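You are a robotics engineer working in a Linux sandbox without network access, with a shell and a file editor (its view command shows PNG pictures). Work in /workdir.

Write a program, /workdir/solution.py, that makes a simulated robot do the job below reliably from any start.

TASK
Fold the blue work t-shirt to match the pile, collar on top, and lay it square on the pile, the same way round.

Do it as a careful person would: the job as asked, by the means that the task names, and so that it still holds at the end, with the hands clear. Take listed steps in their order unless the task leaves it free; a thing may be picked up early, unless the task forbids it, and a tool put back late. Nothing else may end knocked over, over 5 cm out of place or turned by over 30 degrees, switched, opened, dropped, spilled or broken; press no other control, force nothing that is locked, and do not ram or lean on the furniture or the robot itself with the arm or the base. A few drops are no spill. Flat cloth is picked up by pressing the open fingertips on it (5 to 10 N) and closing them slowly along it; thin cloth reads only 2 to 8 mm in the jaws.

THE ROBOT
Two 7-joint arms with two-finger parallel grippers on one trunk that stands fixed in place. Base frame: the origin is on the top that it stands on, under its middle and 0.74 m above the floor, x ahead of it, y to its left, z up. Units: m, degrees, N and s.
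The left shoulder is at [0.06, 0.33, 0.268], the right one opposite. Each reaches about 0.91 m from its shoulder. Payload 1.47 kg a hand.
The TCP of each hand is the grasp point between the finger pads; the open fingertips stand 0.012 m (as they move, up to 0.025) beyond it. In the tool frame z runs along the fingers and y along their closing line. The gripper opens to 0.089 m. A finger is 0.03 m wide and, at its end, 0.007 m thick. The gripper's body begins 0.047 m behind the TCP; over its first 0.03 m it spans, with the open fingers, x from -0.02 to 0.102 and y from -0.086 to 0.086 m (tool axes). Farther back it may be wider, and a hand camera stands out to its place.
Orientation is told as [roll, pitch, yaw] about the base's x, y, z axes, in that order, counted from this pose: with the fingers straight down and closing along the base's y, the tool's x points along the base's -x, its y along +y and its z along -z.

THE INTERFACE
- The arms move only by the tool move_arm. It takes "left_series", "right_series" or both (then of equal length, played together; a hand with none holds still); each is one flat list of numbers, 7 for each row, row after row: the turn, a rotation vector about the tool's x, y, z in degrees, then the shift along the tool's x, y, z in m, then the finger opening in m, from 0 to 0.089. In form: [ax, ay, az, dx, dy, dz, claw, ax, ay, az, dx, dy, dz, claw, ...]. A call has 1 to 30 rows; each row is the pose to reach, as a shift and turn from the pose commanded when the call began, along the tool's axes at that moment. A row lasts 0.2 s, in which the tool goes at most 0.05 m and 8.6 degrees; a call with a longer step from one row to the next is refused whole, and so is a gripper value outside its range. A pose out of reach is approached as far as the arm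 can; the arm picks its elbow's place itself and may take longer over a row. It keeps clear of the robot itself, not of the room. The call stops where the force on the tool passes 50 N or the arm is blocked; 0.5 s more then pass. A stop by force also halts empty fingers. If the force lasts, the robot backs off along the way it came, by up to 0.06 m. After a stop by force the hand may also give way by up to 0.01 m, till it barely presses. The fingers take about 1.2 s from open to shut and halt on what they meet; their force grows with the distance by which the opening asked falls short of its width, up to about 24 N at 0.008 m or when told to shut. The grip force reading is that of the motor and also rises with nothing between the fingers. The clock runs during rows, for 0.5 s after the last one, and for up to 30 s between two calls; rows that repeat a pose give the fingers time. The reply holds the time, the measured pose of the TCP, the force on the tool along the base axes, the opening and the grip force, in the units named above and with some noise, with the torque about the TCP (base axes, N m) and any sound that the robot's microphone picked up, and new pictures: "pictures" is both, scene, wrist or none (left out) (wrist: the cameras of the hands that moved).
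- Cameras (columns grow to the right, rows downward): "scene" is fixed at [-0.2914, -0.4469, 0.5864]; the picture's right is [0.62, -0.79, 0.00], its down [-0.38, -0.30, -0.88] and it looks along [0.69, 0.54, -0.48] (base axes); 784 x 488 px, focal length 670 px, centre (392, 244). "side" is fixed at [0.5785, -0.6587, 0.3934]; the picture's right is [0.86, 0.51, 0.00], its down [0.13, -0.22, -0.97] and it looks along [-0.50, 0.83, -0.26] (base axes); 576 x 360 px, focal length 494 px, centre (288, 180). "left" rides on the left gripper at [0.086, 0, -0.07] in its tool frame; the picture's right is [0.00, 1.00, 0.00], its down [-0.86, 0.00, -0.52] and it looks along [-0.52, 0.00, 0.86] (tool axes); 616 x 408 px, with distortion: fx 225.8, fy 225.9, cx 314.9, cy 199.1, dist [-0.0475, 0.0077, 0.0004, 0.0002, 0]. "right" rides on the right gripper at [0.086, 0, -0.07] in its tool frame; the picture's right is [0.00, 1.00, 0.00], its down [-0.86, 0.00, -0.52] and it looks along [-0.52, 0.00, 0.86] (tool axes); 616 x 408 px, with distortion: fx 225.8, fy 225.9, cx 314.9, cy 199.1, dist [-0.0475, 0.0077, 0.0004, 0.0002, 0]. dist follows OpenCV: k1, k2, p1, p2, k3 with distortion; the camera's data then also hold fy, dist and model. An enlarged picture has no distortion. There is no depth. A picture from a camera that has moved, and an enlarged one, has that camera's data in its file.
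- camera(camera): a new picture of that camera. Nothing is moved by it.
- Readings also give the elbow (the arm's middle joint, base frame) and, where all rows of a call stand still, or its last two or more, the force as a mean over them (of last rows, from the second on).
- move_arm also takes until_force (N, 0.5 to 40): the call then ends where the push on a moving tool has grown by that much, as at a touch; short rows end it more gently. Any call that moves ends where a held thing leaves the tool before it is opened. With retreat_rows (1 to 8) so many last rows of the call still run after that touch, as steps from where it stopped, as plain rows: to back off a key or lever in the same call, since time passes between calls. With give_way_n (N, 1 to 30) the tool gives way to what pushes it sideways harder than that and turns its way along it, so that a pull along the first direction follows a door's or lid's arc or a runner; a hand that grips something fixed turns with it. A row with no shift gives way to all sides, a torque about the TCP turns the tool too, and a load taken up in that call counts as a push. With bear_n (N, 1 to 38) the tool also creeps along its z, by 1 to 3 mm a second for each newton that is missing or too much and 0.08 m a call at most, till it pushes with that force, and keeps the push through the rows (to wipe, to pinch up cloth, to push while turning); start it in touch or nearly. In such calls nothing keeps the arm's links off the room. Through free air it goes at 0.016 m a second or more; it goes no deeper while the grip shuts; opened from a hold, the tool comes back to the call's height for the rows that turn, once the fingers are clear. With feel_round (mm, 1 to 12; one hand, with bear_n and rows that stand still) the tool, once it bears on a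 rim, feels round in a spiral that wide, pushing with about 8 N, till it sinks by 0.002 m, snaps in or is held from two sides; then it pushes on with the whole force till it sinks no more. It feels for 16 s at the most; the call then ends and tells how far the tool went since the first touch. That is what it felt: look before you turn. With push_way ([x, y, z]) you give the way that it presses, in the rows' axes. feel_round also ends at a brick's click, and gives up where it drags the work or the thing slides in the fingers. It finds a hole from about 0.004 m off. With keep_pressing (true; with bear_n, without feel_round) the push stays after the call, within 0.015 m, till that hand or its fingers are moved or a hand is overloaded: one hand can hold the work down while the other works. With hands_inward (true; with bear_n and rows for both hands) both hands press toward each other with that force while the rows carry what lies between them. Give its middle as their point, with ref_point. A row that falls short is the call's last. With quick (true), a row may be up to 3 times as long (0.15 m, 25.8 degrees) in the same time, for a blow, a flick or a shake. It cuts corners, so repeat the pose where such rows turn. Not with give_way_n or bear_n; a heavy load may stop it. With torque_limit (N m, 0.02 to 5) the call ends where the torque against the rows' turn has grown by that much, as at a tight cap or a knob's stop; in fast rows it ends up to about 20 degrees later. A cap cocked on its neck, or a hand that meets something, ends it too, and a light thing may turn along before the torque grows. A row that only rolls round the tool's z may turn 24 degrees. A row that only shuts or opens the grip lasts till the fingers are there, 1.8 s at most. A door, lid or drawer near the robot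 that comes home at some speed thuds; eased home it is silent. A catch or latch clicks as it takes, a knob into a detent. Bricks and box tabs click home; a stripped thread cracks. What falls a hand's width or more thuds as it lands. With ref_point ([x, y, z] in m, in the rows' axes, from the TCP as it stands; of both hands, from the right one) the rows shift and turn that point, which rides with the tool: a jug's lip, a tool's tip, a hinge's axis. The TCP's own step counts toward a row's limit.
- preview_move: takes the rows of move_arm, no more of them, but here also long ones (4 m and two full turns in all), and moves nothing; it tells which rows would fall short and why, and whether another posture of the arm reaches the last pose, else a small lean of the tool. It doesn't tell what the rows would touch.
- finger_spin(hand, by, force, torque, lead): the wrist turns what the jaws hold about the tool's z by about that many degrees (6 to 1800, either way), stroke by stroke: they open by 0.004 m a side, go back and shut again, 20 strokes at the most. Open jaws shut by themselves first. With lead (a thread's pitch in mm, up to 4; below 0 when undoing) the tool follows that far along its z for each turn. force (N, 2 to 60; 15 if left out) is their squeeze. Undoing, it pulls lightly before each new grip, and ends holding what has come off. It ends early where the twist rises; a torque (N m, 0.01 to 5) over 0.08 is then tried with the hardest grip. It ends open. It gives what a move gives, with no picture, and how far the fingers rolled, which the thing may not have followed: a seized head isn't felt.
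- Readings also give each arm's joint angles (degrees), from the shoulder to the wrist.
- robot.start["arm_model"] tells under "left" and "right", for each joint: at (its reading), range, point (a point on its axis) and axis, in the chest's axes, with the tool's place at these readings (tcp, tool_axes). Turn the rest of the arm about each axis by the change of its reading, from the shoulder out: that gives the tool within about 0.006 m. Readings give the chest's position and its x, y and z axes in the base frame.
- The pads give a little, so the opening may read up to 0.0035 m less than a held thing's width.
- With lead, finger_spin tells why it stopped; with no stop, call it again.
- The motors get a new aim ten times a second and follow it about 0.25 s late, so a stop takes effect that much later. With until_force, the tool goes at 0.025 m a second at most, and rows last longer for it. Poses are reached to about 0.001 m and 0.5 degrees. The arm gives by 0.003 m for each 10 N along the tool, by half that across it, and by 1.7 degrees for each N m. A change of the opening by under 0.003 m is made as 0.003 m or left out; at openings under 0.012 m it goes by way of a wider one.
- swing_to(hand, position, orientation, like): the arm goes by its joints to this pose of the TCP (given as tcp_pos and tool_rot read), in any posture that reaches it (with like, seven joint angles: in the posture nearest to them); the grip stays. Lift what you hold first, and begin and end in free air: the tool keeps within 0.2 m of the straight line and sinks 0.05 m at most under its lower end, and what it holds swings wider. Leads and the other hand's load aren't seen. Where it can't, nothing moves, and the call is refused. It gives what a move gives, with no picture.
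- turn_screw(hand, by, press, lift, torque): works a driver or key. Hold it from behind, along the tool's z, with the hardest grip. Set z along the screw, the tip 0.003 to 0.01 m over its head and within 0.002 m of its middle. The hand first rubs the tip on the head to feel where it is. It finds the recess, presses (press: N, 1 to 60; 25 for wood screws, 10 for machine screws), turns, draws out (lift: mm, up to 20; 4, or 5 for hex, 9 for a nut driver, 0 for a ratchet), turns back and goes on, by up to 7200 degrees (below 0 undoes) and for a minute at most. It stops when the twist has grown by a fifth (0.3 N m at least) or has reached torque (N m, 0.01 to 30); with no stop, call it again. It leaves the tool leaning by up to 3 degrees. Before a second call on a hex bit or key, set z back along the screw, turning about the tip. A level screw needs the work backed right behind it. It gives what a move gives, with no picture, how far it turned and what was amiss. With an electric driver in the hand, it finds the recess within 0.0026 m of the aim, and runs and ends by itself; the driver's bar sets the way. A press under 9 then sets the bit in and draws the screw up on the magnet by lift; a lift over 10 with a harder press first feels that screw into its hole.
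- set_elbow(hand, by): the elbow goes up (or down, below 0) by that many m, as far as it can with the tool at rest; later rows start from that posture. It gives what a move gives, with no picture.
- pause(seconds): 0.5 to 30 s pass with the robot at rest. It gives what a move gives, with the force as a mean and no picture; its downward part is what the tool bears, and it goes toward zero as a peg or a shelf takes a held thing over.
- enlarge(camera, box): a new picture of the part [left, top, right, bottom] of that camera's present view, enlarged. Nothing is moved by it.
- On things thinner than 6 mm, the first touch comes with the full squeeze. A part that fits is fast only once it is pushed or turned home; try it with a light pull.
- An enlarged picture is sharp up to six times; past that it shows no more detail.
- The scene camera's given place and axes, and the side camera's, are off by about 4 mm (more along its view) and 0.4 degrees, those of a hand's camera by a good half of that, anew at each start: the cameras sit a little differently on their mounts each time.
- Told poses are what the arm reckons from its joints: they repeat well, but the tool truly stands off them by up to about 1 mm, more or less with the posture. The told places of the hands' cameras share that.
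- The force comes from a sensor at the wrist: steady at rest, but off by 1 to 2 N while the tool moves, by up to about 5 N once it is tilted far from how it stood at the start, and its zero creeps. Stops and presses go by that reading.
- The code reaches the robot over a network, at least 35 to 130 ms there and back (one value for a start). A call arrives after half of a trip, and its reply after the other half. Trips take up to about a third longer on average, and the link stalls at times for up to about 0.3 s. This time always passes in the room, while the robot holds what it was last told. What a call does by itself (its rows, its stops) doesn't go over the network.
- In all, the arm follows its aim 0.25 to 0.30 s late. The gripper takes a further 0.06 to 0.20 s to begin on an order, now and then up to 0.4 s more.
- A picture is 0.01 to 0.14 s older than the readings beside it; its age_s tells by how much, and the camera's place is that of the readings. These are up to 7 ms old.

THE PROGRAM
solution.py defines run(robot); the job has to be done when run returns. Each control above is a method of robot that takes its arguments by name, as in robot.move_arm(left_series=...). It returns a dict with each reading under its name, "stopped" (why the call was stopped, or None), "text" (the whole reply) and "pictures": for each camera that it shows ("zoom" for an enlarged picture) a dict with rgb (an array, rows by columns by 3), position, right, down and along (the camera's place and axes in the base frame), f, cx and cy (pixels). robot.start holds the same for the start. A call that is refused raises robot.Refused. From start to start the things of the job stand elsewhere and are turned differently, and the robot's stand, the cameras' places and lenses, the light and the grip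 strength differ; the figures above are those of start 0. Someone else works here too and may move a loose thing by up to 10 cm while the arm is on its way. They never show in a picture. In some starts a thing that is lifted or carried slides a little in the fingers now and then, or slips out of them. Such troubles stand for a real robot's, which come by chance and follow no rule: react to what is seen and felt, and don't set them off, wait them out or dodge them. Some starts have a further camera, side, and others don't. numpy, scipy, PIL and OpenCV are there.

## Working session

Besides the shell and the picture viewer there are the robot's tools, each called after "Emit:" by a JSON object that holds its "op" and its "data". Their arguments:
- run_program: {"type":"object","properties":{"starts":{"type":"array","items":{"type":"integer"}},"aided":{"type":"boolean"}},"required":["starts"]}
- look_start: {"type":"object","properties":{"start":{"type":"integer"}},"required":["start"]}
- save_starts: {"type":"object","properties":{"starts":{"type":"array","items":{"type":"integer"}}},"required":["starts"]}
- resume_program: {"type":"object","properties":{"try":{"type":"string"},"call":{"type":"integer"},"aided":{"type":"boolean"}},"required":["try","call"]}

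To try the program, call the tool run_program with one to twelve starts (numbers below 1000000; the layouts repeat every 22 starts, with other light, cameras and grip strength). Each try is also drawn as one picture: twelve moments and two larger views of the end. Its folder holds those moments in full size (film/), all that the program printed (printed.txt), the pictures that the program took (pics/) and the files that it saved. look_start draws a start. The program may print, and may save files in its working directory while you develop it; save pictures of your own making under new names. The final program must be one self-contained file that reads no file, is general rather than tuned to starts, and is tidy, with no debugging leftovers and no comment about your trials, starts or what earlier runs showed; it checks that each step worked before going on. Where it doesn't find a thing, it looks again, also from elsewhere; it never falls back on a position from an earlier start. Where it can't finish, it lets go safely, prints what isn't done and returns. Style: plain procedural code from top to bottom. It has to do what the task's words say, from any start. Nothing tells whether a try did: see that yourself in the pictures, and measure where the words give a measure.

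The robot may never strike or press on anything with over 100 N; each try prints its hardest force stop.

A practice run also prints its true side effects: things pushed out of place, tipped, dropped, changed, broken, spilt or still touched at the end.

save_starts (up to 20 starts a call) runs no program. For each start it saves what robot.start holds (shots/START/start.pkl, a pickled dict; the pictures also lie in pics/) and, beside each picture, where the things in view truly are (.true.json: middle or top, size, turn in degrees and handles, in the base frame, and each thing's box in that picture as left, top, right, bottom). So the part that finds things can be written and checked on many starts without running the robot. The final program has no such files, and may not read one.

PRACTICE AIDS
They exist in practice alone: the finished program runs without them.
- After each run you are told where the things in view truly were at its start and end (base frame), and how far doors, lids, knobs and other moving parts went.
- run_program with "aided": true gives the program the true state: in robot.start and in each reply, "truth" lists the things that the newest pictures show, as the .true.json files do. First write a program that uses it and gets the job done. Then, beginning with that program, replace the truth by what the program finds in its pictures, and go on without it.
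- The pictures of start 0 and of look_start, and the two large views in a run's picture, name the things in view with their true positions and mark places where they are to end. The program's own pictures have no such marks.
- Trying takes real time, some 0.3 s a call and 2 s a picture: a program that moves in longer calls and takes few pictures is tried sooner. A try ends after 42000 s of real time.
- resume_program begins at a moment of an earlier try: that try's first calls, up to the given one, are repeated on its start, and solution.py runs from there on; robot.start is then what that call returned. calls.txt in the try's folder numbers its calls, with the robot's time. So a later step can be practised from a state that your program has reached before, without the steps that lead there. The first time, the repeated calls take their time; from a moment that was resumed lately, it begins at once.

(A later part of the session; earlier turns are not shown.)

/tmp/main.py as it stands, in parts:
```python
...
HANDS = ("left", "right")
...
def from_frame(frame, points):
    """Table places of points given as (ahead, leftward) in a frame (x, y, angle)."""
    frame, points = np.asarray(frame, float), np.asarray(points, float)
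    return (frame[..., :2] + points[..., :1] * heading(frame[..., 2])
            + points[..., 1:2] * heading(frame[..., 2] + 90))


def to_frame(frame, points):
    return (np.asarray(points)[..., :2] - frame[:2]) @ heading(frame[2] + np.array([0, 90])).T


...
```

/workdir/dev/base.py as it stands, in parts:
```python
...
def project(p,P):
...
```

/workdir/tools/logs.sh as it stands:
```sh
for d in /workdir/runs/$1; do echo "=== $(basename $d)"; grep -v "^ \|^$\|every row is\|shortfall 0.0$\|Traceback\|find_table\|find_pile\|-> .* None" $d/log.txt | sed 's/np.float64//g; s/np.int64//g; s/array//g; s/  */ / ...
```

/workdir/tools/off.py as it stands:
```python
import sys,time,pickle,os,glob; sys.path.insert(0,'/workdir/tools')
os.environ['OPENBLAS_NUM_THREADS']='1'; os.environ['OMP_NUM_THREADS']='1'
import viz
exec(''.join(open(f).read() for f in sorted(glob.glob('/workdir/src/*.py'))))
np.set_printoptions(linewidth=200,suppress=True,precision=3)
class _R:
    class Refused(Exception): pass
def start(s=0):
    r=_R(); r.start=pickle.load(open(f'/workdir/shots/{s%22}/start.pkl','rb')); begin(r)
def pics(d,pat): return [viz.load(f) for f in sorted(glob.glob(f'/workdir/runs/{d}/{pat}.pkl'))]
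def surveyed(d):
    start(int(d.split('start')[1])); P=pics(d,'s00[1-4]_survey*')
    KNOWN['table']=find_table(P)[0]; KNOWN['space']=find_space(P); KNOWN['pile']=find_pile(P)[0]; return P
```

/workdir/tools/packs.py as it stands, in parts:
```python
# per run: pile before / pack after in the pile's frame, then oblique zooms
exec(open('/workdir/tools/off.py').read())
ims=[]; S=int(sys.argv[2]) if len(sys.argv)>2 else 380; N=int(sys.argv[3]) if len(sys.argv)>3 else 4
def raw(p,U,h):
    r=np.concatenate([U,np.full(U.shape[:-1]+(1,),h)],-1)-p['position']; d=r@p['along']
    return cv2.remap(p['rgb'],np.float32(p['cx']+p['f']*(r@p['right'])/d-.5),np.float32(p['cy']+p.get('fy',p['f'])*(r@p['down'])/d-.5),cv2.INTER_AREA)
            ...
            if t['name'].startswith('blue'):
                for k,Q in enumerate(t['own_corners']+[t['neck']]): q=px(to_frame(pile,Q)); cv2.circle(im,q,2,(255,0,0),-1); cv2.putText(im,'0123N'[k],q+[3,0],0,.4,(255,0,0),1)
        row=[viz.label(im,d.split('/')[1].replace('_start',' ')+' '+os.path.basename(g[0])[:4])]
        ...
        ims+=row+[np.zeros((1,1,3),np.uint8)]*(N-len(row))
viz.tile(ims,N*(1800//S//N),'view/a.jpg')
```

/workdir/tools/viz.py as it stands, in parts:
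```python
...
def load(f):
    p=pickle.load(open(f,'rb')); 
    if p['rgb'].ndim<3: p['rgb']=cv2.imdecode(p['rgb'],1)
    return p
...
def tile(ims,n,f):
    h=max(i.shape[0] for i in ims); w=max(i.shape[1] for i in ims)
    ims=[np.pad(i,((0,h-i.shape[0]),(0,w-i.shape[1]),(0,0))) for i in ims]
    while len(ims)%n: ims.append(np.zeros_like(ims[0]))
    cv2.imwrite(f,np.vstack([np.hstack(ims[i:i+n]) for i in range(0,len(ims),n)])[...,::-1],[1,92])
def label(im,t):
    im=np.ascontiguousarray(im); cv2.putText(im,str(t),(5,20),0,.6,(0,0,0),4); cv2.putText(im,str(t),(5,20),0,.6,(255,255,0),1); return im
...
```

```bash
cd /workdir; bash tools/logs.sh '031*' xxxx | grep -E 'taut|start|!!.*short|PRINT|STOP|creases|CUP|END'; cat > tools/cups.py <<'E'
# in-hand views of each landing, in the pile's frame
exec(open('/workdir/tools/off.py').read())
ims=[]; S=270; which=int(sys.argv[2])
def raw(p,U,h):
    u,v=viz.project(p,np.concatenate([U,np.full(U.shape[:-1]+(1,),h)],-1)); return cv2.remap(p['rgb'],np.float32(u-.5),np.float32(v-.5),cv2.INTER_AREA)
for d in sorted(sum([glob.glob('runs/'+p) for p in sys.argv[1].split(',')],[])):
    F=[viz.load(f) for f in glob.glob(d+'/s*pack*t_zoom.pkl')]; pile=F[0]['known']['pile']; F.sort(key=lambda p:np.linalg.norm(p['position'][:2]-pile[:2]))
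    hand=HANDS[(pile[1]<0)^which]; fs=sorted(glob.glob(d+f'/s*laid_{hand}.pkl')); row=[]
    for f,p in [(f,viz.load(f)) for f in fs]+[('_end_',F[0])]:
        res=.42/S; L=np.stack(np.meshgrid(np.arange(S)*-res+.23,np.arange(S)*-res+.21,indexing='ij'),-1)
        im=np.uint8(255*(raw(p,from_frame(pile,L),.072)/255)**.75).copy(); px=lambda q:np.int32((np.array([.23,.21])-q)/res)[::-1]
        cv2.rectangle(im,px((.18,.14)),px((-.18,-.14)),(255,0,0),1)
        for t in p['truth'] or []:
            if t['name'].startswith('blue'):
                for k,Q in enumerate(t['own_corners']+[t['neck']]): q=px(to_frame(pile,Q)); cv2.circle(im,q,2,(255,0,0),-1); cv2.putText(im,'0123N'[k],q+[3,0],0,.4,(255,0,0),1)
        row.append(viz.label(im,d.split('start')[1]+' '+f.split('_')[-2]))
    ims+=row+[np.zeros((1,1,3),np.uint8)]*(7-len(row))
viz.tile(ims,7,'view/a.jpg')
E
python3 tools/cups.py '031*' 0
```

```text
=== 031_start34
[28 78] taut .552 -> .652 lean [21. 36.] w [4.9 3.4] dF [.4 .8]
[50 142] taut .391 -> .423 lean [38. 30.] w [3. 4.2] dF [2.2 2.7]
[61 163] creases .0044447979372635536
[61 163] creases .003395928001660624
[72 222] taut .528 -> .587 lean [15. 20.] w [3.4 5.7] dF [2.3 2.3]
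[101 315] taut .135 -> .154 lean [59. 3.] w [6.1 6.5] dF [1.2 1. ]
[103 315] CUP 0 0 cost 11 clash .0 twist [-5, 0]
[113 328] CUP 1 22 cost 27 clash .0 twist [12, 23]
[123 341] CUP 2 -22 cost 43 clash .0 twist [-22, -12]
[133 353] CUP 3 22 cost 44 clash .0 twist [12, 23]
[143 367] CUP 4 0 cost 14 clash .0 twist [-5, 0]
[153 380] CUP 5 22 cost 26 clash .0 twist [12, 23]
[179 415] END wall 3264
=== 031_start36
[26 70] taut .552 -> .652 lean [32. 30.] w [4.3 4.1] dF [.7 .9]
[48 139] taut .387 -> .426 lean [41. 50.] w [2.9 3.1] dF [1.8 1.4]
[59 162] creases .005496027036060326
[59 162] creases .00595779743524342
[70 217] taut .526 -> .578 lean [20. 14.] w [4.3 5.3] dF [2.4 2.6]
[97 296] taut .135 -> .154 lean [23. 4.] w [6.7 6. ] dF [2.1 2.2]
[99 296] CUP 0 0 cost 6 clash .0 twist [0, 0]
[109 308] CUP 1 22 cost 14 clash .0 twist [21, 22]
[119 319] CUP 2 -22 cost 45 clash .2 twist [-22, -17]
[129 331] CUP 3 22 cost 45 clash .0 twist [20, 22]
[139 343] CUP 4 0 cost 13 clash .0 twist [0, 1]
[149 355] CUP 5 22 cost 14 clash .0 twist [21, 22]
[174 382] END wall 2973
=== 031_start41
[28 79] taut .550 -> .649 lean [23. 33.] w [4.8 3.6] dF [1. .6]
[52 144] taut .386 -> .411 lean [38. 29.] w [3.2 4. ] dF [1.8 2.2]
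[63 165] creases .006787955564504784
[63 165] creases .008017003742261844
[74 227] taut .530 -> .587 lean [ 8. 18.] w [3.6 4.8] dF [2.3 2.7]
[103 316] taut .135 -> .151 lean [84. 10.] w [6.4 7.2] dF [2. 2.5]
[105 316] CUP 0 0 cost 11 clash .0 twist [-5, 2]
[115 328] CUP 1 22 cost 29 clash .0 twist [4, 23]
[125 341] CUP 2 -22 cost 44 clash .0 twist [-21, -8]
[135 354] CUP 3 22 cost 44 clash .0 twist [4, 23]
[145 366] CUP 4 0 cost 12 clash .0 twist [-5, 1]
[155 378] CUP 5 22 cost 30 clash .0 twist [4, 23]
[181 413] END wall 3582
=== 031_start42
[26 74] taut .548 -> .649 lean [33. 29.] w [4.1 3.6] dF [1.3 1. ]
[50 139] taut .386 -> .420 lean [41. 42.] w [2.4 4.1] dF [2.5 2.4]
[61 162] creases .012507697628221997
[61 162] creases .005336083870515465
[72 222] taut .530 -> .589 lean [9. 9.] w [3.6 4.8] dF [2.6 2.3]
[99 302] taut .134 -> .154 lean [27. 11.] w [6. 6.5] dF [.9 .4]
[101 302] CUP 0 0 cost 6 clash .0 twist [0, 0]
[111 314] CUP 1 22 cost 18 clash .0 twist [17, 22]
[121 326] CUP 2 -22 cost 43 clash 1.0 twist [-22, -17]
[131 339] CUP 3 22 cost 47 clash .0 twist [18, 22]
[141 351] CUP 4 0 cost 13 clash .0 twist [0, 0]
[151 363] CUP 5 22 cost 18 clash .0 twist [19, 22]
[176 390] END wall 3171
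=== 031_start74
[26 70] taut .551 -> .652 lean [31. 31.] w [3.5 4.1] dF [.7 .6]
[48 130] taut .394 -> .417 lean [41. 43.] w [2.9 4.1] dF [2.4 1.8]
[59 151] creases .0040986194273883916
[59 151] creases .007502591288974963
[70 209] taut .530 -> .589 lean [19. 14.] w [4.1 4.3] dF [1.7 2.1]
[97 292] taut .133 -> .153 lean [29. 9.] w [6.4 6.1] dF [1.5 1.3]
[99 292] CUP 0 0 cost 11 clash .0 twist [0, 0]
[109 304] CUP 1 22 cost 18 clash .0 twist [18, 22]
[119 316] CUP 2 -22 cost 44 clash .1 twist [-22, -18]
[129 327] CUP 3 22 cost 47 clash .0 twist [19, 22]
[139 339] CUP 4 0 cost 15 clash .0 twist [0, 0]
[149 351] CUP 5 22 cost 19 clash .0 twist [20, 22]
[174 378] PRINT Not done: the shirt does not lie square on the pile; it hangs over by .029 m, and its print is .001 m and 2 degrees off.
[174 378] END wall 2815
=== 031_start76
[28 80] taut .550 -> .649 lean [28. 29.] w [4.4 3.6] dF [.4 .6]
[50 140] taut .388 -> .417 lean [36. 38.] w [5.3 3.2] dF [2.6 2.6]
[61 163] creases .012831349882223958
[61 163] creases .0061494427147711925
[72 216] taut .526 -> .585 lean [7. 5.] w [4. 4.] dF [1.7 1.5]
[101 309] taut .136 -> .155 lean [53. 24.] w [6.3 6.3] dF [.9 1.4]
[103 309] CUP 0 0 cost 32 clash .0 twist [-4, 3]
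[113 322] CUP 1 22 cost 38 clash .0 twist [18, 20]
[123 336] CUP 2 -22 cost 46 clash .1 twist [-22, -29]
[133 349] CUP 3 22 cost 66 clash .0 twist [18, 16]
[143 363] CUP 4 0 cost 28 clash .0 twist [-4, 0]
[153 375] CUP 5 22 cost 39 clash .0 twist [18, 17]
[179 414] END wall 3169
```

View /workdir/view/a.jpg

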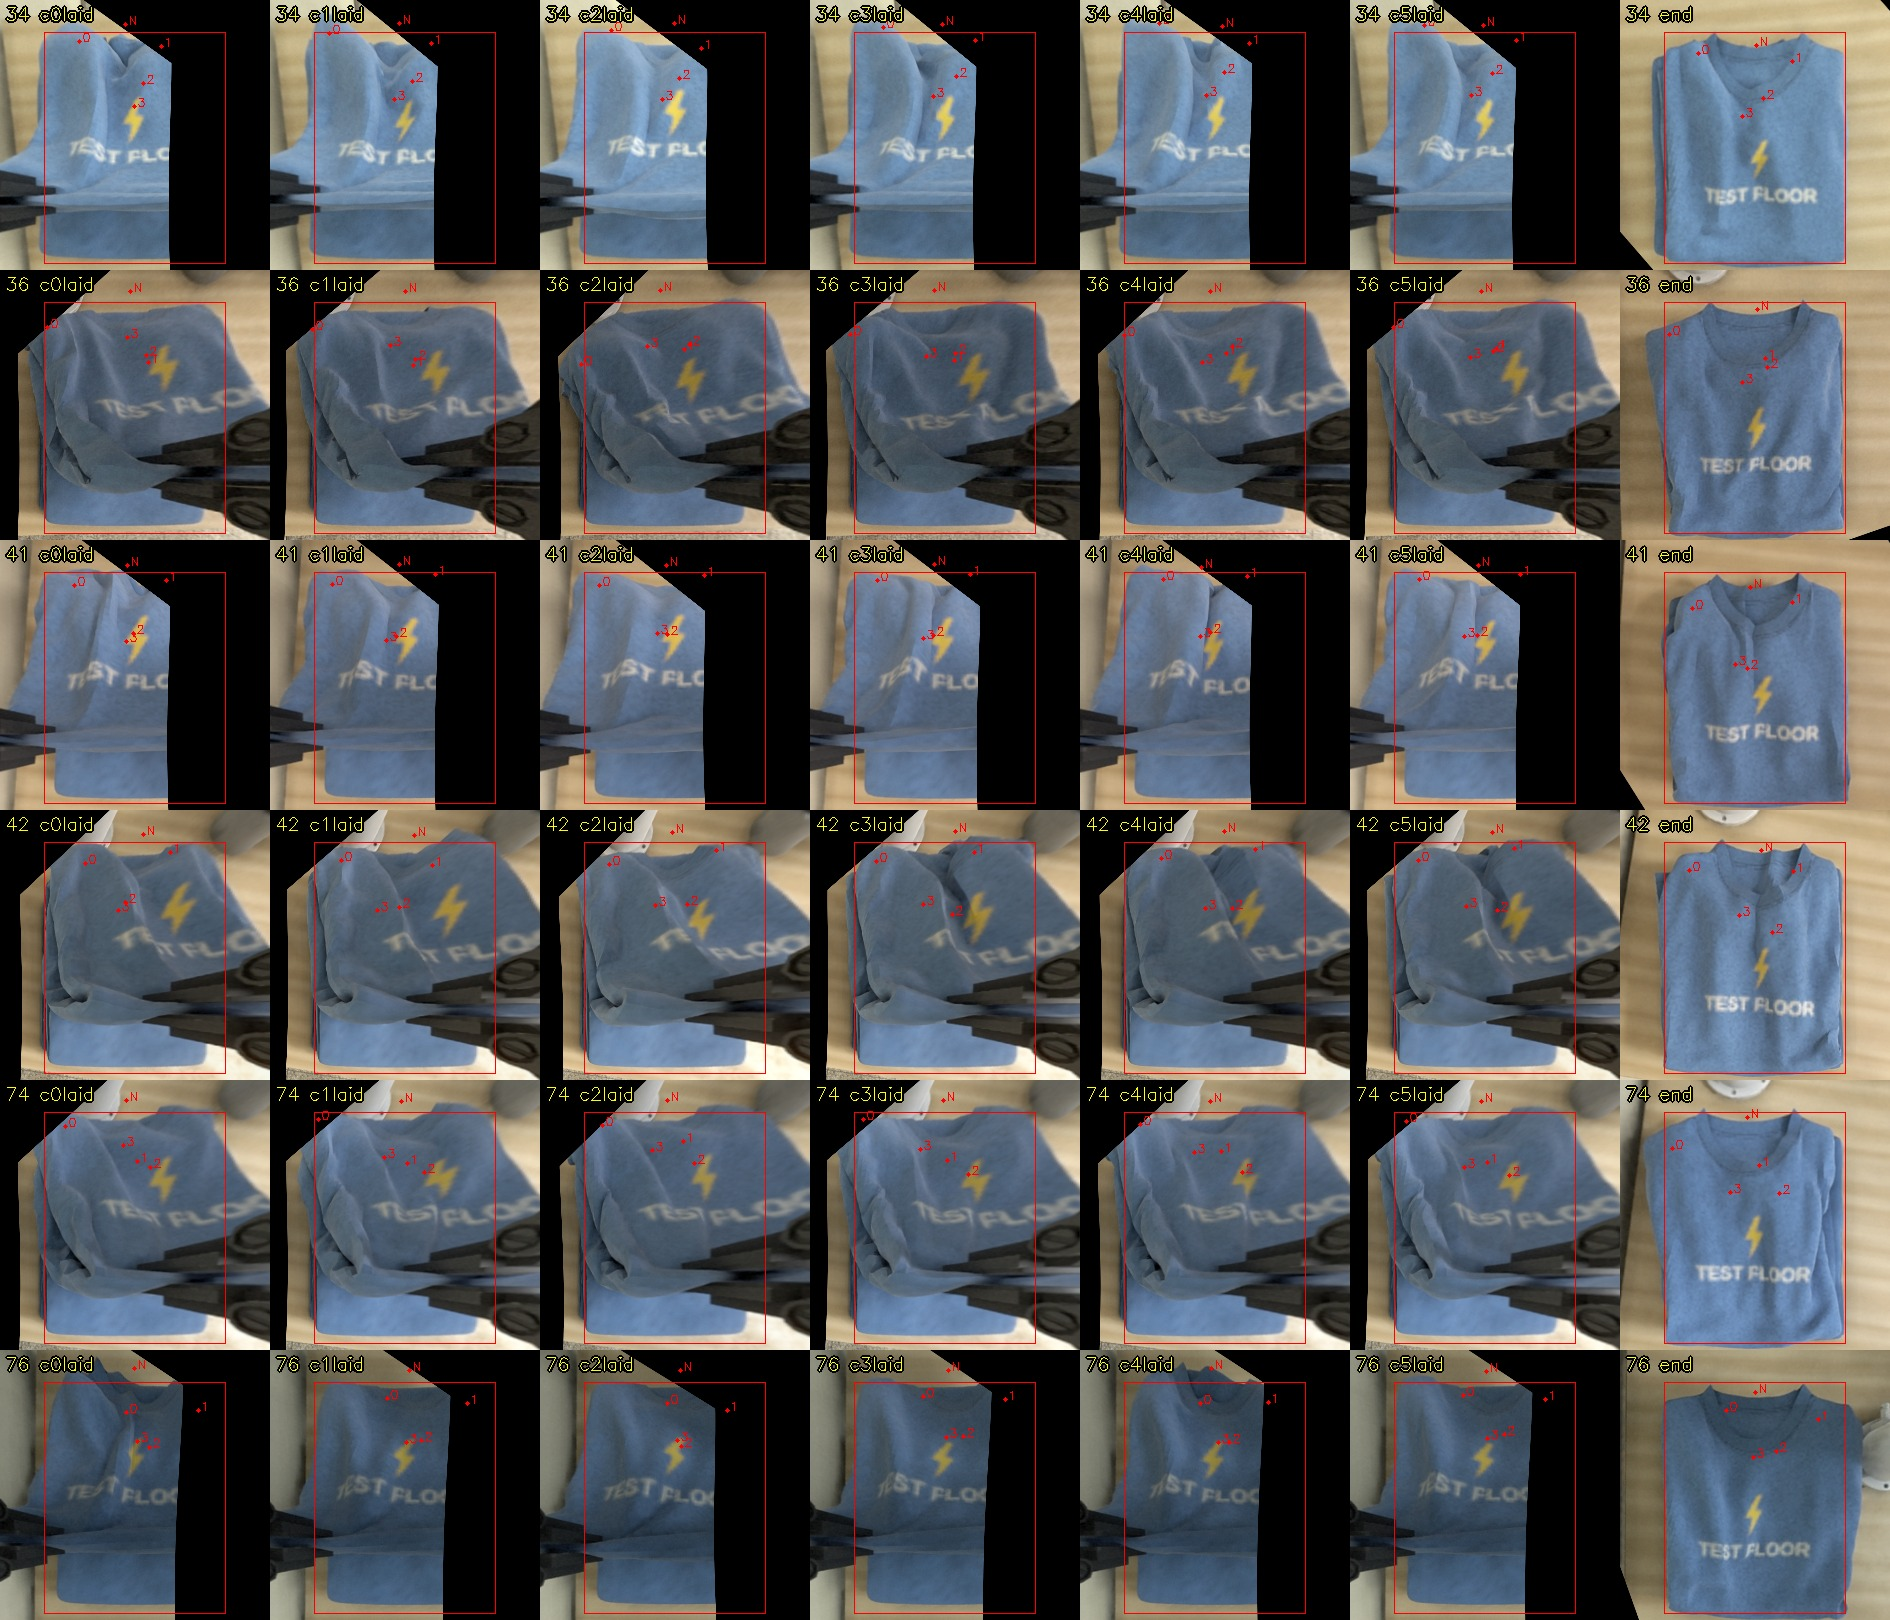

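```bash
cd /workdir && python3 tools/cups.py '031*' 1; python3 - <<'E'
exec(open('/workdir/tools/off.py').read())
ims=[]
for s,h in ((34,'right'),(41,'right'),(42,'left'),(36,'left'),(74,'left'),(76,'right')):
    for f in sorted(glob.glob(f'runs/031_start{s}/s*hang_{h}.pkl')):
        p=viz.load(f); ims.append(viz.label(np.uint8(255*(p['rgb'][:330,165:465]/255)**.7),f'{s} '+f.split('_')[-2]))
viz.tile(ims,6,'view/c.jpg')
E
```

```text
(no output)
```

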